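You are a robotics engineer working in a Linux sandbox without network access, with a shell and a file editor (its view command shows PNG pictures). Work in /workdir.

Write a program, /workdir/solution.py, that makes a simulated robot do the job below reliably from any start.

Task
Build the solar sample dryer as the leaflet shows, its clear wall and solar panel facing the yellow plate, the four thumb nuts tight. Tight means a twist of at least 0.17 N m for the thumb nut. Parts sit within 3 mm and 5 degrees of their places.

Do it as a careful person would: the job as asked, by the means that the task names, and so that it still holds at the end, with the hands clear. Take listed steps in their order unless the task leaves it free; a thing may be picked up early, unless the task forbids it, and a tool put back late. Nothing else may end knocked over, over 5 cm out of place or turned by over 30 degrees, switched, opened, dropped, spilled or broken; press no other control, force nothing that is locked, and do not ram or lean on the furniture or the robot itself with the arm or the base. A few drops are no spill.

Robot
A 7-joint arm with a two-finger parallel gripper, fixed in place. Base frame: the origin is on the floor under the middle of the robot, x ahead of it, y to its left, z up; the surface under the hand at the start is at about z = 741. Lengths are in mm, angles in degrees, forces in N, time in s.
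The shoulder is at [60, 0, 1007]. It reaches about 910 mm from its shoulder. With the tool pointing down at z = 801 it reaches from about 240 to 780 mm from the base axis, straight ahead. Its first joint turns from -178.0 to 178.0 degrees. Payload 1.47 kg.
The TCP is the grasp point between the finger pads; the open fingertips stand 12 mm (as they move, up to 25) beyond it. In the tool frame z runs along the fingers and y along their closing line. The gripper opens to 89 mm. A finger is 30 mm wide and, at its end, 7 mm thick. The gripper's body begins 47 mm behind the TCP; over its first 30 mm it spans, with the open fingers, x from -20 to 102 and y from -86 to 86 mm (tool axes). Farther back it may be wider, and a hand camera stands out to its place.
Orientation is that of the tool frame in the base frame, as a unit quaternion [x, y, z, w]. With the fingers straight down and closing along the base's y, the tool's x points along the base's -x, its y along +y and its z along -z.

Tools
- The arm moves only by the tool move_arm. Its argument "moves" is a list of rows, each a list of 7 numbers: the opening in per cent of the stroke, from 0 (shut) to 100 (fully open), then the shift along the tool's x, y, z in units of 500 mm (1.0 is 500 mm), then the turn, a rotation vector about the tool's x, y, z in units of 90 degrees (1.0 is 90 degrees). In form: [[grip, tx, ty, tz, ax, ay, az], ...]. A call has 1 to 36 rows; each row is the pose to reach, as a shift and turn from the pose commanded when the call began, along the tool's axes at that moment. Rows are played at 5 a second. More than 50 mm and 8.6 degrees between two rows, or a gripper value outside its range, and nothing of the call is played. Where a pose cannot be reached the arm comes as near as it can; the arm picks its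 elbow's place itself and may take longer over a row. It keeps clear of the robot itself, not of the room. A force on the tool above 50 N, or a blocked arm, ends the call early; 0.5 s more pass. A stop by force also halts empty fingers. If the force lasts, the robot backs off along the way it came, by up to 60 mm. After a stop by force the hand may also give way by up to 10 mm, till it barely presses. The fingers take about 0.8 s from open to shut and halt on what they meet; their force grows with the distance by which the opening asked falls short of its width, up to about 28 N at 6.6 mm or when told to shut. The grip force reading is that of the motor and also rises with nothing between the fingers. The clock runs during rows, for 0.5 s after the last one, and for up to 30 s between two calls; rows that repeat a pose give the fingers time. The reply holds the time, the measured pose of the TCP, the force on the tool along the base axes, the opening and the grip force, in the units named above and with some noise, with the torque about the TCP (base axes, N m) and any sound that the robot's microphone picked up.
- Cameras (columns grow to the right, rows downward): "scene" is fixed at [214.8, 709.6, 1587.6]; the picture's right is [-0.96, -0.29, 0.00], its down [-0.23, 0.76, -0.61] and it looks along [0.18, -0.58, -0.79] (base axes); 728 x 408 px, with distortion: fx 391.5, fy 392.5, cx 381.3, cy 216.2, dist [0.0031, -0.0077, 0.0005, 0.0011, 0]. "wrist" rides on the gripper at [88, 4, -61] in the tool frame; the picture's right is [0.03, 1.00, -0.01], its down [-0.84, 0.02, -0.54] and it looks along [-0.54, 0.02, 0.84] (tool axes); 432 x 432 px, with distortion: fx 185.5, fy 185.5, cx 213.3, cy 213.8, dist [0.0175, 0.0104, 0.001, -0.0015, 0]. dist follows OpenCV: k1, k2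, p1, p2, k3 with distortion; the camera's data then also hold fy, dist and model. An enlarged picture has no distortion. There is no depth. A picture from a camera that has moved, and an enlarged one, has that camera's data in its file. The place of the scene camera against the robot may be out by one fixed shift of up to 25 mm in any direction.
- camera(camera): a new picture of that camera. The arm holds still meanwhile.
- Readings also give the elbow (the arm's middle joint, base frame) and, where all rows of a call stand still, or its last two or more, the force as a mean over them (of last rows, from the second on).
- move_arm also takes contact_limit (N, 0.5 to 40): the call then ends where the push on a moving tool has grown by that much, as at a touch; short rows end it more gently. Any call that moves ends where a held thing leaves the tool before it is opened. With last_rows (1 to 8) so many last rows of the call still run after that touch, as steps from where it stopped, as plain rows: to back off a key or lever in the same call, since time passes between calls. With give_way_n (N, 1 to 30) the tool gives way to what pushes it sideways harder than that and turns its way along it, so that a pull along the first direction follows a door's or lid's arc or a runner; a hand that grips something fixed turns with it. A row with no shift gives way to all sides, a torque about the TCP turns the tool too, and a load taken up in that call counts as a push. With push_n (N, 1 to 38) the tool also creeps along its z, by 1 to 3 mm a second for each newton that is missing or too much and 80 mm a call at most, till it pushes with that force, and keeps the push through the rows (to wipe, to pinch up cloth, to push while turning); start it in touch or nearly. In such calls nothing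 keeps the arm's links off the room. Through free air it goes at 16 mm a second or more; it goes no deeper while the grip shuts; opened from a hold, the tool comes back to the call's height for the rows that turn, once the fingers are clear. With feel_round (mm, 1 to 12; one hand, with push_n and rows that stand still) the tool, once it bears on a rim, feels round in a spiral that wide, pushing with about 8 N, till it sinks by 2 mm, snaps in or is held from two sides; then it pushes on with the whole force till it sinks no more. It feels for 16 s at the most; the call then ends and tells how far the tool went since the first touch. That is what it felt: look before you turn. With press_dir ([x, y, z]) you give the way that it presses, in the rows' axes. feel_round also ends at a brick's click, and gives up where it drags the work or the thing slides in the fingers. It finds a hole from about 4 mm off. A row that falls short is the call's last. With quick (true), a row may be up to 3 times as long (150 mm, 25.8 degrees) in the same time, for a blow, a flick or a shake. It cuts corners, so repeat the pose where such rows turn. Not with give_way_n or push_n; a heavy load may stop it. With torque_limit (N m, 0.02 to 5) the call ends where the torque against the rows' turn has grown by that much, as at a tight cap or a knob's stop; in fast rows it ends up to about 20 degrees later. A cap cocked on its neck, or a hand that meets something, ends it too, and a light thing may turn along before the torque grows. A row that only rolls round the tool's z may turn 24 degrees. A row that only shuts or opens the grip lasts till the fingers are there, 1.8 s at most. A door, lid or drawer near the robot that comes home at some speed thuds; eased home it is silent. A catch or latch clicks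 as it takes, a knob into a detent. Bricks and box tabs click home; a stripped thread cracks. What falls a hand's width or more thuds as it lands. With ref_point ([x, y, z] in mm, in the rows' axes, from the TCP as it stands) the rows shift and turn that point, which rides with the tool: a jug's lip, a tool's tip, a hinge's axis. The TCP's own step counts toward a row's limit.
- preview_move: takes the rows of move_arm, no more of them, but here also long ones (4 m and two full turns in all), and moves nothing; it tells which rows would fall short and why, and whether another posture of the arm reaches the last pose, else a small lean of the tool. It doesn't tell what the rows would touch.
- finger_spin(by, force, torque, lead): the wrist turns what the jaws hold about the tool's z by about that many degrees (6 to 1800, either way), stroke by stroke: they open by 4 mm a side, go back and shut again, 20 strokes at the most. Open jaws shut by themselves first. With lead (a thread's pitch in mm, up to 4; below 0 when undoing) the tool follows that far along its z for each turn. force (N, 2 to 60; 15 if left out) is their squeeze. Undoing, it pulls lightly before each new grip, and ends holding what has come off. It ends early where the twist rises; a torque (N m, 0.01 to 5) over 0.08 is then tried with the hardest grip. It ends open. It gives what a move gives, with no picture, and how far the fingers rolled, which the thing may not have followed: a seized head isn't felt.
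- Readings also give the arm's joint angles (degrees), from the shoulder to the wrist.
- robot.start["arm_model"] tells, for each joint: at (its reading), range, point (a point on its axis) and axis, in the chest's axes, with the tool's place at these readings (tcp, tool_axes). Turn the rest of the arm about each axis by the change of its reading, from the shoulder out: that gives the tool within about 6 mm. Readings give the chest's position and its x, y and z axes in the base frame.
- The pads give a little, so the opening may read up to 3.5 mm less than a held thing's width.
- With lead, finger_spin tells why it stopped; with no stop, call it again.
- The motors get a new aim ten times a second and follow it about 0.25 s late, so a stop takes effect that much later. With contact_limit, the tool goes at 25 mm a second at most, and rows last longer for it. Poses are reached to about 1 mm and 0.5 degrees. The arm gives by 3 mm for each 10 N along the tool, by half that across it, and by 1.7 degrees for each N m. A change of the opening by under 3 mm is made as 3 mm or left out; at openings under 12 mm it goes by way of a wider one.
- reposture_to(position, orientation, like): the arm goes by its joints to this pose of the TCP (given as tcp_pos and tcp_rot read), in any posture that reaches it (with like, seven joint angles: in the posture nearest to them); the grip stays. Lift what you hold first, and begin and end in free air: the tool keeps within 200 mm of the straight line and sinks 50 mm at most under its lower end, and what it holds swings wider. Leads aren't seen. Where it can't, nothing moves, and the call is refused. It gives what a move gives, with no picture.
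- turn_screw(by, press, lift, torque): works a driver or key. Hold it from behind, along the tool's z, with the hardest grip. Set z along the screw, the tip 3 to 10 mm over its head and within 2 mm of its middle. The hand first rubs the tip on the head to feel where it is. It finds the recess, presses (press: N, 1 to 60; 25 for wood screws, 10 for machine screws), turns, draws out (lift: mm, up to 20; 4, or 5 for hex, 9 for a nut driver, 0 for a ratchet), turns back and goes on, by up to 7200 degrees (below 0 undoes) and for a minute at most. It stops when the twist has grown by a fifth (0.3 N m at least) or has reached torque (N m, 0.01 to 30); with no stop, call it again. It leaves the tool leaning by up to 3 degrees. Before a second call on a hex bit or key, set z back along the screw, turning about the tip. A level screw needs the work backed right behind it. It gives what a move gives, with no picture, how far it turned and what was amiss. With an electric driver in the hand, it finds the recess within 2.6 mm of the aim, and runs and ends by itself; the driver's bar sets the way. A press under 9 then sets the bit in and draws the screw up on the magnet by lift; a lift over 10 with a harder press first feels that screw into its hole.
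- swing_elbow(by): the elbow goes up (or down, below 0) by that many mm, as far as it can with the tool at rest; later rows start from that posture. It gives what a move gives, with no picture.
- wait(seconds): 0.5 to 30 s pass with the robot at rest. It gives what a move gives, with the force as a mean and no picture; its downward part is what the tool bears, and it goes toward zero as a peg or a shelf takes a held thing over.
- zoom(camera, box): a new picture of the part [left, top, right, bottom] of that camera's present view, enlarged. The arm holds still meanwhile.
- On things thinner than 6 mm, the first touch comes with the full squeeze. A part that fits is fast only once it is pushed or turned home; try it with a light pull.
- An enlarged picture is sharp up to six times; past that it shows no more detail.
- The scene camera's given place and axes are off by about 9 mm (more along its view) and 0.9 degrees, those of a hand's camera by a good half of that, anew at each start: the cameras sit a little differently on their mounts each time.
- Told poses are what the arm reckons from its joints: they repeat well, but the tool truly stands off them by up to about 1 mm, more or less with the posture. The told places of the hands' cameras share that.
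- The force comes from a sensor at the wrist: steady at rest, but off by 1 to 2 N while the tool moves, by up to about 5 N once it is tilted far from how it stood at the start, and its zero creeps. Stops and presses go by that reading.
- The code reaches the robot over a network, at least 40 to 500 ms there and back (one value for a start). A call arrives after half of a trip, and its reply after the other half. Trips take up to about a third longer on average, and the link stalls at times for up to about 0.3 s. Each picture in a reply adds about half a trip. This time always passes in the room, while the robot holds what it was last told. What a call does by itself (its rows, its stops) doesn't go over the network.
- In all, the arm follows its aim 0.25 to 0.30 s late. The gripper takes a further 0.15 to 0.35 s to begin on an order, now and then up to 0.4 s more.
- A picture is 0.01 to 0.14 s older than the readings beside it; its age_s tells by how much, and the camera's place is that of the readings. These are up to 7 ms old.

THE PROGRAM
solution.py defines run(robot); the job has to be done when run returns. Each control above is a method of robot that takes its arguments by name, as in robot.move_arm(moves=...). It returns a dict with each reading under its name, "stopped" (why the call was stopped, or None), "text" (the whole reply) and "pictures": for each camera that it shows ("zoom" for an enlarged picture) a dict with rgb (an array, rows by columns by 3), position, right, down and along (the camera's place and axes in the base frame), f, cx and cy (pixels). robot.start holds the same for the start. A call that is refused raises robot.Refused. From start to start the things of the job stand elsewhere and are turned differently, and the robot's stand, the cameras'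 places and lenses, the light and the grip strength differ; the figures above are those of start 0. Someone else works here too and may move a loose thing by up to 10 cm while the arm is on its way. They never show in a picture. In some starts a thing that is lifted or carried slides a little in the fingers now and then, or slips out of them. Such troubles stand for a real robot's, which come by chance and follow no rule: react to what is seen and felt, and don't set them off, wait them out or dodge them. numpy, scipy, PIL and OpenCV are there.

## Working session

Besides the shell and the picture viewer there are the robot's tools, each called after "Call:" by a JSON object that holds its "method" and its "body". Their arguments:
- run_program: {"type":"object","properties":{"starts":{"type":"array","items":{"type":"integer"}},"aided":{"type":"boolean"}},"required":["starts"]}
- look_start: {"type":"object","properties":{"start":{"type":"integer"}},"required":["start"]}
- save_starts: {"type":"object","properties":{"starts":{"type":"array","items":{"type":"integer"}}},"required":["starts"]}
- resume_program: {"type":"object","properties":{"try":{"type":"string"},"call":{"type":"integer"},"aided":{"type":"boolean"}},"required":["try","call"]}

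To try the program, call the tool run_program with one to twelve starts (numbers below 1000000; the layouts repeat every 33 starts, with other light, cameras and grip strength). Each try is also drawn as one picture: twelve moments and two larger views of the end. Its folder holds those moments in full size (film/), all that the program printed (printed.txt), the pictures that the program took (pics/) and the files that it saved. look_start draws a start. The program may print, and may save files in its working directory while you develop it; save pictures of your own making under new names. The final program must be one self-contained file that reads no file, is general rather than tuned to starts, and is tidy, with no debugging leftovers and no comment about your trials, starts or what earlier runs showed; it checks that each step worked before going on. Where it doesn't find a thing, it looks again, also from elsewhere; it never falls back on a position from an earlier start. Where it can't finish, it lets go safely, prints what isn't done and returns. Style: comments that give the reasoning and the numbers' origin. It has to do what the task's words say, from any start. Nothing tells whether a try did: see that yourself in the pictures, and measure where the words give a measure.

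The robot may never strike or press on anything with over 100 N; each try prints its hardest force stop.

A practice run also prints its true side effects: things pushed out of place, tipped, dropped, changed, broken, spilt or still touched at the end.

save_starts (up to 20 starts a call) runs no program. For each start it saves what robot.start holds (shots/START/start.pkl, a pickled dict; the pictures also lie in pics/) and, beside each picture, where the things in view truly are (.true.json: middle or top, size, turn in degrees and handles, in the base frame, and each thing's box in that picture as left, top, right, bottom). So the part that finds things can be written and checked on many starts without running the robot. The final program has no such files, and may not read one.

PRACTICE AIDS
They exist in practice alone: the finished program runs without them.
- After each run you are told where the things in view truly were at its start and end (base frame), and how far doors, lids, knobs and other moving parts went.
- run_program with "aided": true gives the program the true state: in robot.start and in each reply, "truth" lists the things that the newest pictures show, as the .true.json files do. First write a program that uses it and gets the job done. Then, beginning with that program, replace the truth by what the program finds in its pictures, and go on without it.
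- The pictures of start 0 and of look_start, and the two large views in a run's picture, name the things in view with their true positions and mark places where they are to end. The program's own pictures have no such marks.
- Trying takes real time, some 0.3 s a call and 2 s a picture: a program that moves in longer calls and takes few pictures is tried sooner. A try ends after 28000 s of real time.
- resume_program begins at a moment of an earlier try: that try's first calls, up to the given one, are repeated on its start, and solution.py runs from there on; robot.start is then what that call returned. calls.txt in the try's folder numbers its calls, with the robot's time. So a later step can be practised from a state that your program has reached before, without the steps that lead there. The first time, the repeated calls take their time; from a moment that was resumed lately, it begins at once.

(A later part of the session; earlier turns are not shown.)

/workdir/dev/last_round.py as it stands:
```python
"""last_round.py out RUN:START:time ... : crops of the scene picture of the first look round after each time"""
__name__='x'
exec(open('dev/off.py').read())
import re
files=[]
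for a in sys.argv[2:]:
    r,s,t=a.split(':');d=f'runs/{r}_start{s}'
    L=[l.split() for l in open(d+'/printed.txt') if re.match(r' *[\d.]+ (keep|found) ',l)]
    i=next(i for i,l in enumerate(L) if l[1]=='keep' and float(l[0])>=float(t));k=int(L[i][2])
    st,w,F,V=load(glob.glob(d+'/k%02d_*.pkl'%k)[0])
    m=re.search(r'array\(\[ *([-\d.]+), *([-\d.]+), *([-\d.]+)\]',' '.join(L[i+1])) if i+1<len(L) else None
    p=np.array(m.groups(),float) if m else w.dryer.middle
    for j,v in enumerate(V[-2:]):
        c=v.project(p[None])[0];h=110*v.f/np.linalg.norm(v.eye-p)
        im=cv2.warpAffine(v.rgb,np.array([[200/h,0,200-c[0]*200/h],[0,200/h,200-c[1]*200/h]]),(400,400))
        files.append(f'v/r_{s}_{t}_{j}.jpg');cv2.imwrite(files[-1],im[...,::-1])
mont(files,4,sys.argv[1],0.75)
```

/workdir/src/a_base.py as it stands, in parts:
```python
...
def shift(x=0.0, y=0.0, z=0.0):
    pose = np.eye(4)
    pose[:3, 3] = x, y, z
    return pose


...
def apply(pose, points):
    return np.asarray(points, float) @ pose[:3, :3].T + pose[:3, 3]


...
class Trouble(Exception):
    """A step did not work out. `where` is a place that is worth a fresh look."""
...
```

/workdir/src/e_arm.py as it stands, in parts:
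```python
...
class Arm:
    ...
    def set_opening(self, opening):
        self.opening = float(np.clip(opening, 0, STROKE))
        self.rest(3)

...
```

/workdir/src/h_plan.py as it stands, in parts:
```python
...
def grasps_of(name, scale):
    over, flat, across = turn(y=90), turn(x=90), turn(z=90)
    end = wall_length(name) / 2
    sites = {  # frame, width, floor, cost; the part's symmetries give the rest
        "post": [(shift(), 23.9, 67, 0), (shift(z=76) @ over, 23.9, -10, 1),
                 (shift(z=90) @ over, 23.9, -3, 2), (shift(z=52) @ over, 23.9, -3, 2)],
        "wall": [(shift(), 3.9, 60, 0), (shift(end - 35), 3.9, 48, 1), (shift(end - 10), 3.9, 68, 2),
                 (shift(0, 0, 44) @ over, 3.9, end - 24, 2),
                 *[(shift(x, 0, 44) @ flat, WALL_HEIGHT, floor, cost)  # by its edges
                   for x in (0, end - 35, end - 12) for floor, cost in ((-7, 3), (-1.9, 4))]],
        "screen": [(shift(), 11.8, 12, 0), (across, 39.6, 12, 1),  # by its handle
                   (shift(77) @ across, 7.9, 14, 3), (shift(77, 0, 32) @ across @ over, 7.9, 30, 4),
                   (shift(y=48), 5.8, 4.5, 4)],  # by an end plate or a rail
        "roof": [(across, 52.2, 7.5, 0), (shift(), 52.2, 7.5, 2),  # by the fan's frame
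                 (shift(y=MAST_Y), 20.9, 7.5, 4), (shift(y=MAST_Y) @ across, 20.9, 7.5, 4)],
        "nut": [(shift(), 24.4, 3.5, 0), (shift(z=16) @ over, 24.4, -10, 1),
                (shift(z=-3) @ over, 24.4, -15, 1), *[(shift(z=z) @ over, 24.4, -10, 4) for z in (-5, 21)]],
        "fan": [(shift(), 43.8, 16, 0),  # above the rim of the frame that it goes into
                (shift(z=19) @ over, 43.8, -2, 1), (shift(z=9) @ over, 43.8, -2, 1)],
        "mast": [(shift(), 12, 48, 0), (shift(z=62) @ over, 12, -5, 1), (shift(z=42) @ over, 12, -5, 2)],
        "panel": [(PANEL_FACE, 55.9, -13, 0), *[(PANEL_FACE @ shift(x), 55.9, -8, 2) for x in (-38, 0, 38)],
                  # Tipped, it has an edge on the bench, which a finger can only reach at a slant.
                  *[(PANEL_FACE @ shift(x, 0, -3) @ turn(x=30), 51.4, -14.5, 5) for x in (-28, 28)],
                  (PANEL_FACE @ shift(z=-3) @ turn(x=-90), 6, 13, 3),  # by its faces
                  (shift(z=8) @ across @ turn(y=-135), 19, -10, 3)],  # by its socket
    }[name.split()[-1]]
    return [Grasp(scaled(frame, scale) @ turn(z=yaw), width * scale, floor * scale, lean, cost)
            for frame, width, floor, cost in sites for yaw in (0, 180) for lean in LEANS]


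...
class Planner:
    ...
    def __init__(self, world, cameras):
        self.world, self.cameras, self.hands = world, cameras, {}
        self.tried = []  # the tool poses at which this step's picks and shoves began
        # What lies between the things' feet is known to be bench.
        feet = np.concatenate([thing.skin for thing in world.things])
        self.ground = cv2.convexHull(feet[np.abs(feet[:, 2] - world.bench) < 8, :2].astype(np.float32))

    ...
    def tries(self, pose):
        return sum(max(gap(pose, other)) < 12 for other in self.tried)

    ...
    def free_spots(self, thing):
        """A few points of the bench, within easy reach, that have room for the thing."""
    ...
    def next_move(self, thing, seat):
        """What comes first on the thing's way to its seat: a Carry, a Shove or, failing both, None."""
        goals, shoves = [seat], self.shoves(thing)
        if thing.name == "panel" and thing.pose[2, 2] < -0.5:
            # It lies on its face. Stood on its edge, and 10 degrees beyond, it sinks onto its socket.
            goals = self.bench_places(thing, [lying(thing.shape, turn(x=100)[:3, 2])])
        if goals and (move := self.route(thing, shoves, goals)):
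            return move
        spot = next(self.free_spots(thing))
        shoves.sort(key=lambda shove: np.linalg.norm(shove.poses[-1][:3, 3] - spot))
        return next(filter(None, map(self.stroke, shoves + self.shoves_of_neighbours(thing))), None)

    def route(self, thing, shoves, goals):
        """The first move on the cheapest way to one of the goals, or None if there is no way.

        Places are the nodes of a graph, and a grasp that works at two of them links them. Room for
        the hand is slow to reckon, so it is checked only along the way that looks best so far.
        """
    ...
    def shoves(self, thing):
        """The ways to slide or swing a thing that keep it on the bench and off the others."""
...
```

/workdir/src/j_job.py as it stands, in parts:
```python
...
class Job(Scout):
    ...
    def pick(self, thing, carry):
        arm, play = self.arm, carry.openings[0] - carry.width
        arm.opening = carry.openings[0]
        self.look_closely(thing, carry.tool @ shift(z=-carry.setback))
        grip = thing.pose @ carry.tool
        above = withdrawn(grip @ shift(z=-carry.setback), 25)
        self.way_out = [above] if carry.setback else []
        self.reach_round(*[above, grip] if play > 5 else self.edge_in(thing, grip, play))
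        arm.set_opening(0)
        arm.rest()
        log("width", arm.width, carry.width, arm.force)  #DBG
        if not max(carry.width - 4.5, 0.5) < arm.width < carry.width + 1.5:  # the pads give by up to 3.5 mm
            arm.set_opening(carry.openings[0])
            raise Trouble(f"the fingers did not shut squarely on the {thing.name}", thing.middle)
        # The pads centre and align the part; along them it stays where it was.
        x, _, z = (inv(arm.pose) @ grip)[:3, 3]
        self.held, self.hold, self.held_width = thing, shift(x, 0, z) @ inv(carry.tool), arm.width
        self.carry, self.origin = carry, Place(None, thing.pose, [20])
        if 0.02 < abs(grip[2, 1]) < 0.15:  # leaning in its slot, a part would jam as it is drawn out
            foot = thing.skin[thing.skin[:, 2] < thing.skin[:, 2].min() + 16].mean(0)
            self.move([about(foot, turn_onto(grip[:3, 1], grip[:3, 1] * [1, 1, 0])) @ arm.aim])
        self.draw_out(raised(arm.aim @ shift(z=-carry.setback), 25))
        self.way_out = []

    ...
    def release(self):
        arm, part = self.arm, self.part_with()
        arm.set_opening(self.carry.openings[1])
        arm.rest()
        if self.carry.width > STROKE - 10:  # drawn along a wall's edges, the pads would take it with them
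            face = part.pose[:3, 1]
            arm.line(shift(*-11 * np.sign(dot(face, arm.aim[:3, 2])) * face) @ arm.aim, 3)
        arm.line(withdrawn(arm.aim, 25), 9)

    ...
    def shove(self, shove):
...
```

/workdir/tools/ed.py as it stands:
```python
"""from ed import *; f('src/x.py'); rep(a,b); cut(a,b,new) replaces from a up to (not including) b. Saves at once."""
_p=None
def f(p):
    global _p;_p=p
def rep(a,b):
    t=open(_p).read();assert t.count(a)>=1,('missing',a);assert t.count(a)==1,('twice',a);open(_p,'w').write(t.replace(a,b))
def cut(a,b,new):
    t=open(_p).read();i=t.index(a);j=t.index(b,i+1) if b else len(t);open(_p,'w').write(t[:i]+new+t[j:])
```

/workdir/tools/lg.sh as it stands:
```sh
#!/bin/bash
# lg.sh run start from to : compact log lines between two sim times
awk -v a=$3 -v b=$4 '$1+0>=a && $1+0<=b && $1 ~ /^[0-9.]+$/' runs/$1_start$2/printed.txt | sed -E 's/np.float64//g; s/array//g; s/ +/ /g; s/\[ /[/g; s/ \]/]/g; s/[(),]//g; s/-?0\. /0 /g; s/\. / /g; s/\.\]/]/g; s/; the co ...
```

Call:
{"method": "run_program", "body": {"starts": [133,142,143,61,134,146,140,64,136,144], "aided": true}}

```text
start 133: the program ran to its end; ended at 1419 s after 687 calls; force stops 0; side effects: none; picture: runs/037_start133/film.png
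truly, at the start (base frame, mm): dryer base middle [493.0, 299.0, 802.0], turned -45.0 degrees; grooved post middle [380.0, 151.0, 786.0], turned 140.0 degrees; grooved post middle [463.0, 106.0, 786.0], turned -150.0 degrees; grooved post middle [619.0, 199.0, 786.0], turned 27.0 degrees; grooved post middle [420.0, 77.0, 786.0], turned -44.0 degrees; louvred wall middle [354.0, 460.0, 787.0], turned -47.0 degrees; louvred wall middle [379.0, 483.0, 787.0], turned -47.0 degrees; clear wall middle [403.0, 506.0, 787.0], turned -47.0 degrees; black wall middle [428.0, 530.0, 787.0], turned -47.0 degrees; drying screen middle [247.0, 341.0, 759.0], turned -35.0 degrees; drying screen middle [122.0, 504.0, 759.0], turned -136.0 degrees; dryer roof middle [592.0, 1.0, 754.0], turned 138.0 degrees; dryer fan middle [773.0, 186.0, 755.0], turned 40.0 degrees; square mast middle [772.0, -67.0, 782.0], turned -47.0 degrees; solar panel middle [780.0, 72.0, 763.0], turned -92.0 degrees; thumb nut middle [351.0, 380.0, 748.0], turned -112.0 degrees
truly, at the end (base frame, mm): dryer base middle [493.0, 299.0, 802.0], turned -45.0 degrees; grooved post middle [479.0, 399.0, 802.0], turned 135.0 degrees; grooved post middle [393.0, 312.0, 802.0], turned -135.0 degrees; grooved post middle [593.0, 286.0, 802.0], turned 45.0 degrees; grooved post middle [507.0, 198.0, 802.0], turned -45.0 degrees; louvred wall middle [550.0, 243.0, 804.0], turned 45.0 degrees; louvred wall middle [436.0, 355.0, 804.0], turned -135.0 degrees; clear wall middle [450.0, 256.0, 804.0], turned 135.0 degrees; black wall middle [536.0, 343.0, 804.0], turned -45.0 degrees; drying screen middle [494.0, 300.0, 780.0], turned -45.0 degrees; drying screen middle [494.0, 299.0, 816.0], turned 135.0 degrees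; dryer roof middle [592.0, 1.0, 754.0], turned 138.0 degrees; dryer fan middle [773.0, 186.0, 755.0], turned 40.0 degrees; solar panel middle [780.0, 72.0, 763.0], turned -92.0 degrees; thumb nut middle [351.0, 380.0, 748.0], turned -112.0 degrees; thumb nut middle [383.0, 222.0, 748.0], turned -12.0 degrees

start 142: the program ran to its end; ended at 1494 s after 756 calls; force stops 1, the hardest at 50 N; side effects: none; picture: runs/037_start142/film.png
truly, at the start (base frame, mm): dryer base middle [528.0, -204.0, 791.0], turned 173.0 degrees; grooved post middle [354.0, -190.0, 775.0], turned -61.0 degrees; grooved post middle [575.0, -344.0, 775.0], turned 84.0 degrees; grooved post middle [678.0, -376.0, 775.0], turned -86.0 degrees; grooved post middle [308.0, -297.0, 775.0], turned 99.0 degrees; louvred wall middle [510.0, 92.0, 776.0], turned -90.0 degrees; louvred wall middle [543.0, 92.0, 776.0], turned -90.0 degrees; clear wall middle [610.0, 92.0, 776.0], turned -90.0 degrees; black wall middle [576.0, 92.0, 776.0], turned -90.0 degrees; drying screen middle [331.0, 69.0, 749.0], turned 98.0 degrees; drying screen middle [383.0, 324.0, 749.0], turned 23.0 degrees; dryer roof middle [406.0, -404.0, 743.0], turned 68.0 degrees; dryer fan middle [573.0, -496.0, 744.0], turned 117.0 degrees; square mast middle [453.0, -578.0, 772.0], turned -90.0 degrees; solar panel middle [390.0, -640.0, 752.0], turned 9.0 degrees; thumb nut middle [320.0, -153.0, 738.0], turned 90.0 degrees
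truly, at the end (base frame, mm): dryer base middle [528.0, -204.0, 791.0], turned 173.0 degrees; grooved post middle [442.0, -254.0, 791.0], turned -8.0 degrees; grooved post middle [599.0, -273.0, 791.0], turned 173.0 degrees; grooved post middle [614.0, -154.0, 791.0], turned -97.0 degrees; grooved post middle [457.0, -135.0, 791.0], turned 172.0 degrees; louvred wall middle [450.0, -195.0, 793.0], turned 83.0 degrees; louvred wall middle [606.0, -212.0, 793.0], turned 83.0 degrees; clear wall middle [536.0, -144.0, 793.0], turned 173.0 degrees; black wall middle [521.0, -264.0, 793.0], turned -7.0 degrees; drying screen middle [528.0, -204.0, 805.0], turned -7.0 degrees; dryer roof middle [406.0, -404.0, 743.0], turned 68.0 degrees; dryer fan middle [573.0, -496.0, 744.0], turned 117.0 degrees; square mast middle [453.0, -578.0, 772.0], turned -90.0 degrees; solar panel middle [390.0, -640.0, 752.0], turned 9.0 degrees; thumb nut middle [320.0, -153.0, 738.0], turned 90.0 degrees; thumb nut middle [529.0, -20.0, 738.0], turned 80.0 degrees

start 143: the program ran to its end; ended at 861 s after 385 calls; force stops 0; side effects: none; picture: runs/037_start143/film.png
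truly, at the start (base frame, mm): dryer base middle [398.0, 334.0, 798.0], turned -41.0 degrees; grooved post middle [640.0, 383.0, 781.0], turned -150.0 degrees; grooved post middle [501.0, 439.0, 781.0], turned 30.0 degrees; grooved post middle [689.0, 212.0, 781.0], turned -103.0 degrees; grooved post middle [495.0, 206.0, 781.0], turned -64.0 degrees; louvred wall middle [218.0, 523.0, 782.0], turned -38.0 degrees; louvred wall middle [241.0, 552.0, 782.0], turned -38.0 degrees; clear wall middle [263.0, 580.0, 782.0], turned -38.0 degrees; black wall middle [285.0, 608.0, 782.0], turned -38.0 degrees; drying screen middle [117.0, 454.0, 753.0], turned -71.0 degrees; drying screen middle [-3.0, 613.0, 753.0], turned -121.0 degrees; dryer roof middle [563.0, 111.0, 747.0], turned -137.0 degrees; dryer fan middle [571.0, 296.0, 748.0], turned 5.0 degrees; square mast middle [710.0, 65.0, 777.0], turned -38.0 degrees; solar panel middle [857.0, 124.0, 756.0], turned 54.0 degrees; thumb nut middle [320.0, 213.0, 741.0], turned -128.0 degrees
truly, at the end (base frame, mm): dryer base middle [398.0, 334.0, 798.0], turned -41.0 degrees; grooved post middle [292.0, 341.0, 798.0], turned -130.0 degrees; grooved post middle [505.0, 327.0, 798.0], turned 49.0 degrees; grooved post middle [419.0, 230.0, 798.0], turned -42.0 degrees; grooved post middle [377.0, 439.0, 798.0], turned -41.0 degrees; louvred wall middle [335.0, 390.0, 800.0], turned -131.0 degrees; louvred wall middle [462.0, 278.0, 800.0], turned 49.0 degrees; clear wall middle [356.0, 286.0, 800.0], turned 139.0 degrees; black wall middle [442.0, 383.0, 800.0], turned -41.0 degrees; drying screen middle [399.0, 335.0, 775.0], turned -41.0 degrees; drying screen middle [399.0, 335.0, 812.0], turned 139.0 degrees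; dryer roof middle [563.0, 111.0, 747.0], turned -137.0 degrees; dryer fan middle [571.0, 296.0, 748.0], turned 5.0 degrees; square mast middle [710.0, 65.0, 777.0], turned -38.0 degrees; solar panel middle [857.0, 124.0, 756.0], turned 54.0 degrees; thumb nut middle [320.0, 213.0, 741.0], turned -128.0 degrees

start 61: the program ran to its end; ended at 1267 s after 707 calls; force stops 0; side effects: none; picture: runs/037_start61/film.png
truly, at the start (base frame, mm): dryer base middle [399.0, 370.0, 810.0], turned -40.0 degrees; grooved post middle [374.0, 200.0, 793.0], turned 40.0 degrees; grooved post middle [774.0, 265.0, 793.0], turned -36.0 degrees; grooved post middle [577.0, 341.0, 793.0], turned 107.0 degrees; grooved post middle [316.0, 287.0, 793.0], turned 71.0 degrees; louvred wall middle [240.0, 588.0, 794.0], turned -49.0 degrees; louvred wall middle [266.0, 611.0, 794.0], turned -49.0 degrees; clear wall middle [318.0, 658.0, 794.0], turned -49.0 degrees; black wall middle [292.0, 634.0, 794.0], turned -49.0 degrees; drying screen middle [142.0, 472.0, 765.0], turned 73.0 degrees; drying screen middle [-8.0, 655.0, 765.0], turned -136.0 degrees; dryer roof middle [514.0, 134.0, 760.0], turned -52.0 degrees; dryer fan middle [545.0, 419.0, 760.0], turned 87.0 degrees; square mast middle [640.0, 48.0, 789.0], turned -49.0 degrees; solar panel middle [707.0, 228.0, 769.0], turned 118.0 degrees; thumb nut middle [203.0, 342.0, 754.0], turned -104.0 degrees
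truly, at the end (base frame, mm): dryer base middle [399.0, 370.0, 810.0], turned -40.0 degrees; grooved post middle [295.0, 375.0, 810.0], turned 50.0 degrees; grooved post middle [421.0, 269.0, 810.0], turned -40.0 degrees; grooved post middle [503.0, 366.0, 810.0], turned 140.0 degrees; grooved post middle [377.0, 471.0, 810.0], turned 50.0 degrees; louvred wall middle [462.0, 317.0, 811.0], turned 50.0 degrees; louvred wall middle [336.0, 423.0, 811.0], turned -130.0 degrees; clear wall middle [358.0, 322.0, 811.0], turned 140.0 degrees; black wall middle [440.0, 418.0, 811.0], turned 140.0 degrees; drying screen middle [399.0, 370.0, 787.0], turned 140.0 degrees; drying screen middle [398.0, 370.0, 824.0], turned 140.0 degrees; dryer roof middle [514.0, 134.0, 760.0], turned -52.0 degrees; dryer fan middle [545.0, 419.0, 760.0], turned 87.0 degrees; square mast middle [640.0, 48.0, 789.0], turned -49.0 degrees; solar panel middle [707.0, 228.0, 769.0], turned 118.0 degrees; thumb nut middle [203.0, 342.0, 754.0], turned -104.0 degrees

start 134: the program ran to its end; ended at 833 s after 444 calls; force stops 0; side effects: none; picture: runs/037_start134/film.png
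truly, at the start (base frame, mm): dryer base middle [548.0, 258.0, 814.0], turned 173.0 degrees; grooved post middle [483.0, 122.0, 797.0], turned 79.0 degrees; grooved post middle [300.0, -210.0, 797.0], turned 96.0 degrees; grooved post middle [381.0, 188.0, 797.0], turned -109.0 degrees; grooved post middle [390.0, 126.0, 797.0], turned 17.0 degrees; louvred wall middle [491.0, 470.0, 797.0], turned -94.0 degrees; louvred wall middle [527.0, 467.0, 797.0], turned -94.0 degrees; clear wall middle [563.0, 465.0, 797.0], turned -94.0 degrees; black wall middle [599.0, 463.0, 797.0], turned -94.0 degrees; drying screen middle [346.0, 452.0, 768.0], turned -82.0 degrees; drying screen middle [413.0, 718.0, 768.0], turned 135.0 degrees; dryer roof middle [360.0, -44.0, 762.0], turned 15.0 degrees; dryer fan middle [718.0, -111.0, 763.0], turned 104.0 degrees; square mast middle [390.0, -195.0, 793.0], turned -94.0 degrees; solar panel middle [472.0, -244.0, 772.0], turned -174.0 degrees; thumb nut middle [266.0, 418.0, 756.0], turned -6.0 degrees
truly, at the end (base frame, mm): dryer base middle [548.0, 258.0, 814.0], turned 173.0 degrees; grooved post middle [624.0, 183.0, 814.0], turned 83.0 degrees; grooved post middle [473.0, 333.0, 814.0], turned -98.0 degrees; grooved post middle [456.0, 205.0, 814.0], turned 172.0 degrees; grooved post middle [641.0, 312.0, 814.0], turned -8.0 degrees; louvred wall middle [464.0, 269.0, 815.0], turned -97.0 degrees; louvred wall middle [632.0, 248.0, 815.0], turned 83.0 degrees; clear wall middle [557.0, 322.0, 815.0], turned -7.0 degrees; black wall middle [539.0, 194.0, 815.0], turned -7.0 degrees; drying screen middle [549.0, 259.0, 790.0], turned -8.0 degrees; drying screen middle [548.0, 259.0, 828.0], turned 172.0 degrees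; dryer roof middle [360.0, -44.0, 762.0], turned 15.0 degrees; dryer fan middle [718.0, -111.0, 763.0], turned 104.0 degrees; square mast middle [390.0, -195.0, 793.0], turned -94.0 degrees; solar panel middle [472.0, -244.0, 772.0], turned -174.0 degrees; thumb nut middle [266.0, 418.0, 756.0], turned -6.0 degrees

start 146: the program ran to its end; ended at 898 s after 505 calls; force stops 0; side effects: none; picture: runs/037_start146/film.png
truly, at the start (base frame, mm): dryer base middle [449.0, 230.0, 793.0], turned -65.0 degrees; grooved post middle [606.0, 160.0, 777.0], turned 125.0 degrees; grooved post middle [685.0, 239.0, 777.0], turned 18.0 degrees; grooved post middle [586.0, 113.0, 777.0], turned -46.0 degrees; grooved post middle [373.0, 78.0, 777.0], turned -162.0 degrees; louvred wall middle [451.0, 458.0, 778.0], turned -75.0 degrees; louvred wall middle [484.0, 466.0, 778.0], turned -75.0 degrees; clear wall middle [548.0, 484.0, 778.0], turned 105.0 degrees; black wall middle [516.0, 475.0, 778.0], turned 105.0 degrees; drying screen middle [337.0, 414.0, 751.0], turned 159.0 degrees; drying screen middle [299.0, 637.0, 751.0], turned 142.0 degrees; dryer roof middle [483.0, -62.0, 745.0], turned -90.0 degrees; dryer fan middle [751.0, -7.0, 746.0], turned -54.0 degrees; square mast middle [570.0, -204.0, 773.0], turned -75.0 degrees; solar panel middle [712.0, -184.0, 754.0], turned -35.0 degrees; thumb nut middle [444.0, 592.0, 739.0], turned 117.0 degrees
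truly, at the end (base frame, mm): dryer base middle [449.0, 230.0, 793.0], turned -64.0 degrees; grooved post middle [537.0, 184.0, 793.0], turned 117.0 degrees; grooved post middle [469.0, 327.0, 793.0], turned 25.0 degrees; grooved post middle [428.0, 132.0, 793.0], turned -64.0 degrees; grooved post middle [360.0, 275.0, 793.0], turned -156.0 degrees; louvred wall middle [413.0, 301.0, 794.0], turned -155.0 degrees; louvred wall middle [482.0, 158.0, 794.0], turned -154.0 degrees; clear wall middle [394.0, 203.0, 794.0], turned -64.0 degrees; black wall middle [502.0, 256.0, 794.0], turned 116.0 degrees; drying screen middle [449.0, 230.0, 771.0], turned 116.0 degrees; drying screen middle [448.0, 229.0, 806.0], turned 116.0 degrees; dryer roof middle [483.0, -62.0, 745.0], turned -90.0 degrees; dryer fan middle [751.0, -7.0, 746.0], turned -54.0 degrees; square mast middle [570.0, -204.0, 773.0], turned -75.0 degrees; solar panel middle [712.0, -184.0, 754.0], turned -35.0 degrees; thumb nut middle [444.0, 592.0, 739.0], turned 117.0 degrees

start 140: the program ran to its end; ended at 1251 s after 580 calls; force stops 0; side effects: none; picture: runs/037_start140/film.png
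truly, at the start (base frame, mm): dryer base middle [505.0, 309.0, 808.0], turned -42.0 degrees; grooved post middle [648.0, 341.0, 791.0], turned -28.0 degrees; grooved post middle [432.0, 145.0, 791.0], turned -11.0 degrees; grooved post middle [632.0, 174.0, 791.0], turned -81.0 degrees; grooved post middle [749.0, 24.0, 791.0], turned 170.0 degrees; louvred wall middle [384.0, 520.0, 792.0], turned -57.0 degrees; louvred wall middle [414.0, 540.0, 792.0], turned -57.0 degrees; clear wall middle [444.0, 559.0, 792.0], turned -57.0 degrees; black wall middle [475.0, 578.0, 792.0], turned -57.0 degrees; drying screen middle [295.0, 412.0, 763.0], turned -67.0 degrees; drying screen middle [285.0, 689.0, 763.0], turned -105.0 degrees; dryer roof middle [563.0, 15.0, 757.0], turned -48.0 degrees; dryer fan middle [713.0, 155.0, 758.0], turned -158.0 degrees; square mast middle [699.0, -74.0, 787.0], turned -57.0 degrees; solar panel middle [831.0, -43.0, 763.0], turned -64.0 degrees; thumb nut middle [316.0, 217.0, 751.0], turned -178.0 degrees
truly, at the end (base frame, mm): dryer base middle [505.0, 309.0, 808.0], turned -42.0 degrees; grooved post middle [611.0, 301.0, 808.0], turned -43.0 degrees; grooved post middle [486.0, 413.0, 808.0], turned 48.0 degrees; grooved post middle [399.0, 317.0, 808.0], turned -42.0 degrees; grooved post middle [525.0, 205.0, 808.0], turned -131.0 degrees; louvred wall middle [442.0, 365.0, 810.0], turned -132.0 degrees; louvred wall middle [568.0, 253.0, 810.0], turned 48.0 degrees; clear wall middle [462.0, 261.0, 810.0], turned 138.0 degrees; black wall middle [548.0, 358.0, 810.0], turned 138.0 degrees; drying screen middle [505.0, 310.0, 785.0], turned -42.0 degrees; drying screen middle [505.0, 309.0, 823.0], turned 138.0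 degrees; dryer roof middle [563.0, 15.0, 757.0], turned -48.0 degrees; dryer fan middle [713.0, 155.0, 758.0], turned -158.0 degrees; square mast middle [699.0, -74.0, 787.0], turned -57.0 degrees; solar panel middle [831.0, -43.0, 763.0], turned -64.0 degrees; thumb nut middle [316.0, 217.0, 751.0], turned -178.0 degrees

start 64: the program ran to its end; ended at 1580 s after 692 calls; force stops 0; side effects: none; picture: runs/037_start64/film.png
truly, at the start (base frame, mm): dryer base middle [526.0, 408.0, 806.0], turned -56.0 degrees; grooved post middle [668.0, 157.0, 789.0], turned -180.0 degrees; grooved post middle [584.0, -116.0, 789.0], turned 122.0 degrees; grooved post middle [657.0, 212.0, 789.0], turned -60.0 degrees; grooved post middle [795.0, 91.0, 789.0], turned 19.0 degrees; louvred wall middle [338.0, 534.0, 790.0], turned -57.0 degrees; louvred wall middle [369.0, 553.0, 790.0], turned -57.0 degrees; clear wall middle [399.0, 573.0, 790.0], turned -57.0 degrees; black wall middle [429.0, 592.0, 790.0], turned -57.0 degrees; drying screen middle [305.0, 368.0, 761.0], turned 1.0 degrees; drying screen middle [150.0, 539.0, 761.0], turned -56.0 degrees; dryer roof middle [487.0, 12.0, 755.0], turned 118.0 degrees; dryer fan middle [670.0, 287.0, 756.0], turned -28.0 degrees; square mast middle [665.0, -35.0, 785.0], turned -68.0 degrees; solar panel middle [794.0, -33.0, 764.0], turned 172.0 degrees; thumb nut middle [368.0, 248.0, 749.0], turned 140.0 degrees
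truly, at the end (base frame, mm): dryer base middle [526.0, 408.0, 806.0], turned -56.0 degrees; grooved post middle [534.0, 514.0, 806.0], turned -146.0 degrees; grooved post middle [519.0, 302.0, 806.0], turned 124.0 degrees; grooved post middle [627.0, 373.0, 806.0], turned -54.0 degrees; grooved post middle [425.0, 443.0, 806.0], turned 34.0 degrees; louvred wall middle [338.0, 534.0, 790.0], turned -57.0 degrees; louvred wall middle [369.0, 553.0, 790.0], turned -57.0 degrees; clear wall middle [395.0, 572.0, 790.0], turned -57.0 degrees; black wall middle [541.0, 407.0, 766.0], turned -83.0 degrees; drying screen middle [305.0, 368.0, 761.0], turned 1.0 degrees; drying screen middle [150.0, 539.0, 761.0], turned -56.0 degrees; dryer roof middle [487.0, 12.0, 755.0], turned 118.0 degrees; dryer fan middle [670.0, 287.0, 756.0], turned -28.0 degrees; square mast middle [665.0, -35.0, 785.0], turned -68.0 degrees; solar panel middle [794.0, -33.0, 764.0], turned 172.0 degrees; thumb nut middle [368.0, 248.0, 749.0], turned 140.0 degrees

start 136: the program ran to its end; ended at 669 s after 370 calls; force stops 0; side effects: none; picture: runs/037_start136/film.png
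truly, at the start (base frame, mm): dryer base middle [390.0, 460.0, 809.0], turned 33.0 degrees; grooved post middle [738.0, 195.0, 793.0], turned -38.0 degrees; grooved post middle [735.0, -10.0, 793.0], turned -17.0 degrees; grooved post middle [231.0, 251.0, 793.0], turned 62.0 degrees; grooved post middle [578.0, 9.0, 793.0], turned 136.0 degrees; louvred wall middle [212.0, 540.0, 794.0], turned -44.0 degrees; louvred wall middle [235.0, 564.0, 794.0], turned -44.0 degrees; clear wall middle [259.0, 588.0, 794.0], turned -44.0 degrees; black wall middle [282.0, 612.0, 794.0], turned -44.0 degrees; drying screen middle [147.0, 424.0, 767.0], turned -52.0 degrees; drying screen middle [-81.0, 611.0, 767.0], turned 107.0 degrees; dryer roof middle [473.0, 126.0, 761.0], turned -36.0 degrees; dryer fan middle [555.0, 314.0, 762.0], turned 151.0 degrees; square mast middle [661.0, 56.0, 790.0], turned -26.0 degrees; solar panel middle [700.0, 287.0, 770.0], turned 35.0 degrees; thumb nut middle [210.0, 474.0, 756.0], turned 114.0 degrees
truly, at the end (base frame, mm): dryer base middle [390.0, 460.0, 809.0], turned 33.0 degrees; grooved post middle [290.0, 467.0, 809.0], turned -57.0 degrees; grooved post middle [489.0, 454.0, 809.0], turned 33.0 degrees; grooved post middle [423.0, 555.0, 809.0], turned 123.0 degrees; grooved post middle [357.0, 366.0, 809.0], turned 125.0 degrees; louvred wall middle [324.0, 416.0, 811.0], turned 123.0 degrees; louvred wall middle [456.0, 504.0, 811.0], turned 123.0 degrees; clear wall middle [423.0, 411.0, 811.0], turned -147.0 degrees; black wall middle [356.0, 511.0, 811.0], turned -146.0 degrees; drying screen middle [390.0, 461.0, 787.0], turned 33.0 degrees; drying screen middle [390.0, 461.0, 823.0], turned 34.0 degrees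; dryer roof middle [473.0, 126.0, 761.0], turned -36.0 degrees; dryer fan middle [555.0, 314.0, 762.0], turned 151.0 degrees; square mast middle [661.0, 56.0, 790.0], turned -26.0 degrees; solar panel middle [700.0, 287.0, 770.0], turned 35.0 degrees; thumb nut middle [210.0, 474.0, 756.0], turned 114.0 degrees

start 144: the program ran to its end; ended at 867 s after 429 calls; force stops 0; side effects: none; picture: runs/037_start144/film.png
truly, at the start (base frame, mm): dryer base middle [471.0, 56.0, 794.0], turned -157.0 degrees; grooved post middle [611.0, -235.0, 778.0], turned 46.0 degrees; grooved post middle [750.0, -294.0, 778.0], turned 10.0 degrees; grooved post middle [667.0, -121.0, 778.0], turned -157.0 degrees; grooved post middle [574.0, -21.0, 778.0], turned -152.0 degrees; louvred wall middle [438.0, 315.0, 779.0], turned -76.0 degrees; louvred wall middle [471.0, 324.0, 779.0], turned -76.0 degrees; clear wall middle [504.0, 332.0, 779.0], turned -76.0 degrees; black wall middle [537.0, 341.0, 779.0], turned -76.0 degrees; drying screen middle [335.0, 258.0, 752.0], turned 103.0 degrees; drying screen middle [380.0, 507.0, 752.0], turned -30.0 degrees; dryer roof middle [464.0, -191.0, 746.0], turned -81.0 degrees; dryer fan middle [598.0, -140.0, 747.0], turned 65.0 degrees; square mast middle [550.0, -348.0, 775.0], turned -76.0 degrees; solar panel middle [704.0, -197.0, 755.0], turned 86.0 degrees; thumb nut middle [339.0, -46.0, 740.0], turned 113.0 degrees
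truly, at the end (base frame, mm): dryer base middle [471.0, 56.0, 794.0], turned -157.0 degrees; grooved post middle [521.0, 144.0, 794.0], turned 114.0 degrees; grooved post middle [374.0, 81.0, 794.0], turned -67.0 degrees; grooved post middle [569.0, 31.0, 794.0], turned -156.0 degrees; grooved post middle [422.0, -31.0, 794.0], turned -67.0 degrees; louvred wall middle [399.0, 25.0, 796.0], turned 113.0 degrees; louvred wall middle [545.0, 88.0, 796.0], turned -67.0 degrees; clear wall middle [448.0, 112.0, 796.0], turned -157.0 degrees; black wall middle [496.0, 0.0, 796.0], turned -157.0 degrees; drying screen middle [472.0, 56.0, 808.0], turned 23.0 degrees; dryer roof middle [464.0, -191.0, 746.0], turned -81.0 degrees; dryer fan middle [598.0, -140.0, 747.0], turned 65.0 degrees; square mast middle [550.0, -348.0, 775.0], turned -76.0 degrees; solar panel middle [704.0, -197.0, 755.0], turned 86.0 degrees; thumb nut middle [339.0, -46.0, 740.0], turned 113.0 degrees; thumb nut middle [330.0, -153.0, 740.0], turned -62.0 degrees
```

```bash
cd /workdir; cat > tools/sum.sh <<'EOF'
#!/bin/bash
for d in runs/$1_start*; do echo -n "== ${d##*start}: "; grep -E "SABOT|TROUBLE|Stopped|built" $d/printed.txt | grep -v "slipped out" | sed -E 's/ +/ /g; s/TROUBLE //; s/Not done.*//; s/louvred wall/lou/; s/ wall//; s/the //g; s/SABOTAGE/DROP/' | cut -c1-70 | tr '\n' ';'; echo; done
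EOF
chmod +x tools/sum.sh; tools/sum.sh 037; grep -h "pressing" runs/037_start*/printed.txt | awk '{printf "%s ",$NF}'; echo; grep -h -B6 -A2 "above 50\|force on the tool was\|the force" runs/037_start142/printed.txt | grep -v "was asked" | grep -B6 -A2 " stopped stopped" | cut -c1-170; F=" (keep|host|hold|placed|sits|scene|align|wall tones|true up|trued|look|reposture) "; tools/lg.sh 037 64 390 1600 100 | grep -vE "$F" | head -40
```

```text
== 133:  466.2 DROP black 9 82; 559.4 DROP lou 27 69; 781.6 fingers did not shut squarely on lou;1055.0 fingers met something;1207.1 DROP lou 29 99;1382.9 DROP clear 93 98;Stopped, as DEV CAP. ;
== 134:  364.4 DROP black 20 94; 449.1 DROP lou 27 82; 600.1 DROP lou 16 72; 761.2 DROP clear 25 68;Stopped, as DEV CAP. ;
== 136:  384.5 DROP lou 2 65; 475.9 DROP lou 9 78;Stopped, as DEV CAP. ;
== 140:  439.3 DROP lou 45 72; 495.1 fingers did not shut squarely on lou; 861.9 DROP lou 83 104;1173.7 DROP clear 48 105;Stopped, as DEV CAP. ;
== 142:  380.9 DROP black 28 114; 656.9 DROP lou 83 116; 710.8 fingers did not shut squarely on lou; 753.5 fingers did not shut squarely on lou; 799.1 fingers did not shut squarely on lou; 847.1 fingers did not shut squarely on lou; 894.5 fingers did not shut squarely on lou;1108.5 DROP lou 109 116;1181.1 fingers met something;1292.9 fingers did not shut squarely on lou;Stopped, as DEV CAP. ;
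== 143:  428.7 DROP black 9 100; 530.7 DROP lou 36 75; 629.1 DROP lou 27 112;Stopped, as DEV CAP. ;
== 144:  423.1 DROP lou 15 97; 520.1 DROP lou 29 105;Stopped, as DEV CAP. ;
== 146:  339.7 DROP black 66 81; 414.6 DROP lou 29 67; 493.5 DROP lou 56 98; 766.4 DROP clear 59 99;Stopped, as DEV CAP. ;
== 61:  389.8 DROP lou 38 82; 442.2 fingers did not shut squarely on lou; 482.4 fingers did not shut squarely on lou; 659.7 lou does not go in; 757.4 fingers did not shut squarely on lou; 785.4 arm did not get where it was sent; 812.6 arm did not get where it was sent; 839.7 arm did not get where it was sent; 977.4 DROP lou 42 109;1146.5 DROP clear 67 106;Stopped, as DEV CAP. ;
== 64:  381.8 DROP black 49 77;1138.7 black can't be got at;1183.7 black can't be got at;1228.1 black can't be got at;1436.4 black can't be got at;1577.1 arm did not get where it was sent;Stopped, as arm did not get where it was sent. ;
] ] 2.8] 2.3] 3.8] 3.6] 3.8] 2.9] ] 3.3] 1.6] 1.9] 3.8] 1.9] 2.7] -1.8] 
 538.4 host [-1.4 -0.7 -0.8  0. ] [0.53 0.82]
 540.2 hold [-2.3  0.1  1.3  0.1  2.7  0.2] 0.38 0.69 [-2.3  1.3  2.7]
 543.5 down [-17.4   0.2  -0.8   0.2  -0.   -0.1] [-0.2  0.7  0.4]
 548.6 down [-3.6  0.2 -0.3  0.2 -0.   0. ] [-0.7  0.6  0. ]
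 548.6 host [-0.9  3.1 -0.1 -0.1] [0.52 0.76]
 550.4 hold [-0.   0.1  0.1 -0.1  0.2  0.2] 0.62 0.62 [-0.   0.1  0.2]
 556.9 stopped stopped in row 4: the force on the tool passed its limit at 50 N (the readings are from after the stop); the commanded pose is now the measured one [9.7 1.
 563.2 true up [5.92 1.43]
 564.2 trued [0.66 0.24]
 400.2 found black wall [[478 506 783] 116 [0.74 5.43]]
 449.7 shoved black wall [-0.2 -0.5 -0.3] None
 466.3 found black wall [[495 435 765] 89 [0.59 5.38]]
 503.2 pressing [-0.8 -0.9 3.8]
 505.7 shoved black wall [-0.6 0.7 3.1] None
 522.2 found black wall [[505 403 766] 88 [0.54 5.71]]
 560.0 pressing [0.4 -0.6 2.9]
 562.5 shoved black wall [-0.8 -0.7 4.5] None
 578.7 found black wall [[536 418 766] 91 [0.53 5.71]]
 616.4 pressing [-1 -0.9 3]
 618.9 shoved black wall [0.5 0.2 1.9] None
 635.0 found black wall [[509 398 766] 89 [0.53 5.72]]
 673.3 pressing [-1.2 -0.8 3.3]
 675.8 shoved black wall [-1.6 -0.6 3.6] None
 692.4 found black wall [[542 405 766] 88 [0.58 5.74]]
 729.3 pressing [-0.7 -0.4 1.6]
 731.8 shoved black wall [-0.3 -0.9 2.9] None
 748.2 found black wall [[511 402 766] 90 [0.53 5.74]]
 785.0 pressing [-0.5 -0.3 1.9]
 787.7 shoved black wall [-1.9 -1.1 4.4] None
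 808.2 found black wall [[544 405 766] 89 [0.57 5.73]]
 846.1 shoved black wall [-0.4 0.1 0.4] None
 863.1 found black wall [[508 401 766] 91 [0.54 5.7]]
 899.7 pressing [-0.2 0 3.8]
 902.3 shoved black wall [-2.3 -0.7 4.4] None
 918.7 found black wall [[541 406 766] 89 [0.56 5.75]]
 952.3 pressing [-0.2 -0.5 1.9]
 954.8 shoved black wall [0.4 -0.9 2.4] None
 971.1 found black wall [[507 405 766] 88 [0.54 5.71]]
1008.2 pressing [0 -0.5 2.7]
1010.7 shoved black wall [-1.7 -0.6 2.7] None
1027.1 found black wall [[541 407 766] 89 [0.58 5.72]]
1064.8 shoved black wall [-0.4 -0.6 0.5] None
1085.8 found black wall [[505 403 766] 88 [0.52 5.74]]
1121.7 shoved black wall [-1.6 -0.6 2.9] None
1138.7 found black wall [[540 408 766] 89 [0.58 5.73]]
1138.7 TROUBLE the black wall can't be got at
1183.7 found black wall [[540 408 765] 90 [0.6  5.72]]
1183.7 TROUBLE the black wall can't be got at
1228.1 found black wall [[540 408 766] 90 [0.58 5.7]]
```

```bash
cd /workdir && F=" (keep|host|hold|placed|sits|scene|align|wall tones|true up|trued|reposture) "; S='s/louvred wall/lou/; s/stopped in row/row/; s/the force on the tool.*/F/'; g(){ tools/lg.sh 037 $1 $2 $3 ${4:-120} | grep -vE "$F" | sed "$S" | grep -vE "look.*\[[01].[0-9]*\]$"; echo; }; g 142 660 945; g 61 392 530; g 61 730 842 200; g 140 445 540; python dev/last_round.py v/m.png 037:142:660 037:61:392 037:140:445 037:61:760
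```

```text
 672.9 found lou [[616 -64 733] 90 [0.99 5.78]]
 672.9 plan lou [0 128 2.2 [-7 559 747 0 0 27] 14 128 2.2 [28 550 751 0 0 -62] 14 139 5.7 [28 552 750 -48 -26 1
 696.1 look lou [-0.1 0.2 0 0 0 0] [0.92 0.89]
 706.5 stopped None [12.5 0.8] [-1.06 -0.17 15.7] time: 704.8
 707.8 width 0.0 81.81 [-0.89 -0.17 15.63]
 710.8 TROUBLE the fingers did not shut squarely on the lou
 715.2 stopped None [12.2 0.9] [-0.52 0 -0.04] time: 713.5
 727.5 plan lou [0 181 2.4 [-7 580 748 -4 9 25] 10 181 2.3 [30 559 753 9 5 -60] 10 139 5.7 [28 552 750 -48 -26 
 743.6 look lou [-1.6 4.8 -3.5 -0.1 -0.1 -2.8] [0.45 0.52]
 750.0 stopped row 1: the held thing left the tool [13.3 0.7] [-1.26 -0.95 10.94] 
 751.1 width 0.0 81.81 [-0.83 0.4 1.64]
 753.5 TROUBLE the fingers did not shut squarely on the lou
 767.4 plan lou [0 193 2.3 [-5 548 747 0 0 25] 14 193 2.2 [26 541 751 0 0 -64] 14 139 5.7 [28 552 750 -48 -26 1
 785.0 look lou [0.3 0.3 -3.4 0 0 -0.5] [0.45 0.31]
 788.0 met [0.21 0.07 -3.81 0.11 0.13 -0.06] [-0.5 0 0.6] row 2: F
 794.9 stopped None [16.9 2] [-1.67 -3.53 20.47] time: 793.2
 796.1 width 0.0 81.81 [-1.48 -3.16 20.44]
 799.1 TROUBLE the fingers did not shut squarely on the lou
 803.5 stopped None [15.1 2.2] [-0.57 0.14 -0.21] time: 801.8
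 815.5 plan lou [0 182 3.0 [-6 554 748 -4 9 -154] 14 182 2.2 [30 560 753 -9 -5 -60] 14 139 5.7 [28 552 750 -48 
 837.6 look lou [-0.2 0.3 9.7 0 -0.1 0] [0.34 0.33]
 843.3 stopped row 3: the held thing left the tool [14 0.7] [-1.81 0.42 14.94] 
 844.5 width 0.0 81.81 [-1.7 0.54 3.16]
 847.1 TROUBLE the fingers did not shut squarely on the lou
 868.6 plan lou [0 194 2.4 [-5 560 748 -4 9 21] 6 194 2.3 [26 540 753 9 4 -64] 6 139 5.7 [28 552 750 -48 -26 11
 885.1 look lou [0 1.8 -3.4 0 0 -1.9] [0.56 0.54]
 890.9 stopped row 2: the held thing left the tool [13.7 0.4] [-1.73 -0.35 12.56] 
 892.0 width 0.0 81.81 [-0.97 0.41 1.7]
 894.5 TROUBLE the fingers did not shut squarely on the lou
 910.9 plan lou [0 247 2.3 [-6 542 748 3 -10 16] 7 247 2.2 [24 532 753 -9 -4 -66] 7 139 5.7 [28 552 750 -48 -26
 927.5 look lou [0.3 -1.1 -12.4 0 0 1] [0.46 0.54]
 934.8 width 81.6 81.81 [0.03 -1.29 2.29]

 392.5 TROUBLE the lou slipped out
 404.1 found lou [[226 548 782] 103 [0.8  5.37]]
 404.1 plan lou [0 139 5.5 [73 572 799 41 38 -33] 7 139 3.2 [74 601 810 -19 29 -147] 7 60 3.1 [69 590 863 40 21
 428.8 look lou [-0.2 0.2 -0.1 0.5 0 0.5] [0.98 1.03]
 437.9 stopped None [9 1.1] [3.03 0.62 11.25] time: 436.4
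 439.0 width 30.3 85.66 [2.32 0.6 11.35]
 442.2 TROUBLE the fingers did not shut squarely on the lou
 446.1 stopped None [9.8 1] [-0.26 -0.94 0.21] time: 444.5
 459.8 plan lou [0 226 2.8 [71 548 795 26 17 -39] 10 226 4.6 [70 665 853 -27 48 -151] 10 60 3.0 [66 653 863 41 
 474.3 look lou [1.2 1.2 -3.2 -0.3 -0.1 -6.2] [0.6 0.61]
 480.1 width 0.0 85.66 [-1.02 -1.31 1.45]
 482.4 TROUBLE the fingers did not shut squarely on the lou
 497.4 forget ['screen' [139.53 470.58 764.94] 'lou' [211.18 555.67 781.77]]
 497.4 found screen [[153 483 765] 0 [0.48 6]]
 497.4 found lou [[159 544 783] 62 [0.78 5.48]]
 497.4 plan lou [0 216 3.3 [84 559 799 -44 9 -60] 8 216 3.5 [70 665 853 -22 39 29] 8 60 3.0 [66 653 863 41 19 -

 731.1 found lou [[130 592 769] 116 [0.75 5.51]]
 731.1 plan lou [0 56 5.7 [89 557 792 -43 51 -63] 19 56 1.9 [66 652 846 25 12 114] 19 0 0.3 [70 675 836 0 0 -61] 5 0 0.0 [57 506 852 0 0 7]]
 750.0 look lou [8.5 0.8 -2.8 0.5 -0.9 -0.4] [0.27 0.29]
 755.6 width 0.0 3.8 [-0.49 -1.33 0.28]
 757.4 TROUBLE the fingers did not shut squarely on the lou
 774.0 plan lou [0 68 6.1 [89 554 796 -41 53 113] 18 68 2.0 [66 652 846 25 12 -65] 18 0 0.3 [70 676 835 0 0 -61] 4 0 0.0 [57 506 852 0 0 7]]
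 785.4 stopped None [30.4 30.1] [-0.35 -1.16 0.39] time: 783.8
 785.4 TROUBLE the arm did not get where it was sent
 801.5 plan lou [0 72 5.8 [89 560 795 -60 37 127] 15 72 3.1 [65 651 844 41 18 -66] 15 0 0.3 [70 676 834 0 0 -61] 1 0 0.0 [57 506 852 0 0 7]]
 812.6 stopped None [41.7 30.3] [-0.64 -1.33 0.49] time: 811.0
 812.6 TROUBLE the arm did not get where it was sent
 828.8 plan lou [0 43 6.3 [86 572 786 -40 51 113] 15 43 2.8 [68 663 825 25 12 -64] 15 0 0.3 [70 676 834 0 0 -61] 1 0 0.0 [57 506 852 0 0 7]]
 839.7 stopped None [54.5 28.3] [-0.58 -1.51 0.44] time: 838.1
 839.7 TROUBLE the arm did not get where it was sent

 456.8 found lou [[412 403 770] 91 [0.87 5.15]]
 456.8 plan lou [0 226 3.8 [52 497 776 -26 31 38] 14 226 4.7 [55 702 853 -21 51 -158] 14 32 5.1 [52 701 835 59 
 481.9 look lou [0 -0.1 -0.1 0 0 -0] [1.04 1.07]
 492.4 width 7.5 87.57 [-0.51 0.67 4.95]
 495.1 TROUBLE the fingers did not shut squarely on the lou
 513.6 forget ['screen' [289.52 413.18 763.07]]
 513.6 found screen [[290 459 763] 0 [0.71 4.59]]
 513.6 plan lou [1 240 3.0 [49 541 797 9 -17 37] 15 240 5.6 [55 698 852 -21 51 22] 15 32 5.1 [52 701 835 59 21 
```

View /workdir/v/m.png

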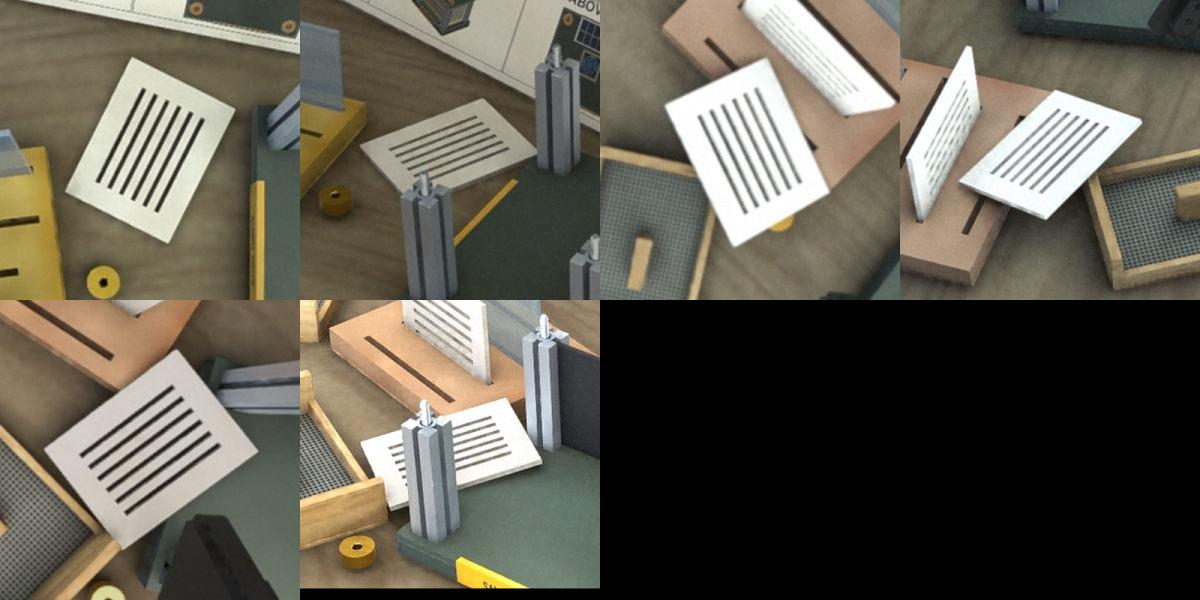

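```bash
cd /workdir && PYTHONPATH=tools python - <<'EOF'
from ed import *
f('src/h_plan.py')
rep('((-7, 3), (-1.9, 4))','((-7, 3), (-3, 4))')
rep('''        spot = next(self.free_spots(thing))
        shoves.sort(key=lambda shove: np.linalg.norm(shove.poses[-1][:3, 3] - spot))
        return next(''','''        spot = next(self.free_spots(thing))
        self.tried.append(shift(*thing.middle))

        def demerit(shove):  # toward open bench, but not back to where it has been
            end = apply(shove.poses[-1], thing.shape.middle)
            return self.tries(shift(*end)), np.linalg.norm(end - spot)

        shoves.sort(key=demerit)
        return next(''')
rep('''        self.tried = []  # the tool poses at which this step's picks and shoves began
''','''        self.tried = []  # in this step: where picks and shoves began, and where there was no way on
''')
f('src/j_job.py')
rep('''* face) @ arm.aim, 3)''','''* face) @ arm.aim, 1.2, contact_limit=4)''')
rep('''            arm.set_opening(carry.openings[0])
            raise Trouble(''','''            arm.set_opening(carry.openings[0])
            self.world.things.remove(thing)
            raise Trouble(''')
EOF
(V=1 timeout 570 python dev/x_iter.py 037:64:460 > v/f1.txt 2>&1 & timeout 570 python dev/x_iter.py 037:142:660 036:142:482 036:142:764 036:143:428 036:133:1063 036:146:478 > v/f2.txt 2>&1; wait); cat v/f1.txt v/f2.txt | cut -c1-200
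```

```text
  at [495. 435. 765.] 107 1.0 -> [505. 402. 765.] plans 0 spot [562. 224. 742.] shoves 2
  at [505. 402. 766.] 107 1.0 -> [539. 412. 766.] plans 0 spot [562. 224. 742.] shoves 1
  at [539. 412. 765.] 108 1.0 -> [505. 402. 765.] plans 0 spot [562. 224. 742.] shoves 3
  at [505. 402. 766.] 108 1.0 -> [539. 413. 766.] plans 0 spot [562. 224. 742.] shoves 2
  at [539. 413. 765.] 108 1.0 -> [505. 402. 765.] plans 0 spot [562. 224. 742.] shoves 3
  at [505. 402. 766.] 108 1.0 -> [539. 413. 766.] plans 0 spot [562. 224. 742.] shoves 1
  at [539. 413. 765.] 108 1.0 -> [505. 402. 765.] plans 0 spot [562. 224. 742.] shoves 3
  at [505. 402. 766.] 108 1.0 -> [539. 412. 766.] plans 0 spot [562. 224. 742.] shoves 1
  at [538. 413. 765.] 108 1.0 -> [505. 402. 765.] plans 0 spot [562. 224. 742.] shoves 3
037:64:460 [([495.0, 435.0, 765.0], 89, [0.59, 5.38])] ddddddsss 99s
037:142:660 [([616.0, -64.0, 733.0], 90, [0.99, 5.78])] crB 29s
036:142:482 [([626.0, -87.0, 734.0], 90, [0.95, 5.26])] dcrB 37s
036:142:764 [([469.0, -188.0, 754.0], 90, [0.96, 5.1])] dcrB 27s
036:143:428 [([386.0, 524.0, 754.0], 96, [0.77, 5.3])] sdrB 27s
036:133:1063 [([463.0, 326.0, 765.0], 90, [0.94, 3.9])] dcr!B 99s
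036:146:478 [([427.0, 289.0, 757.0], 90, [0.93, 4.45])] ddrB 82s
```

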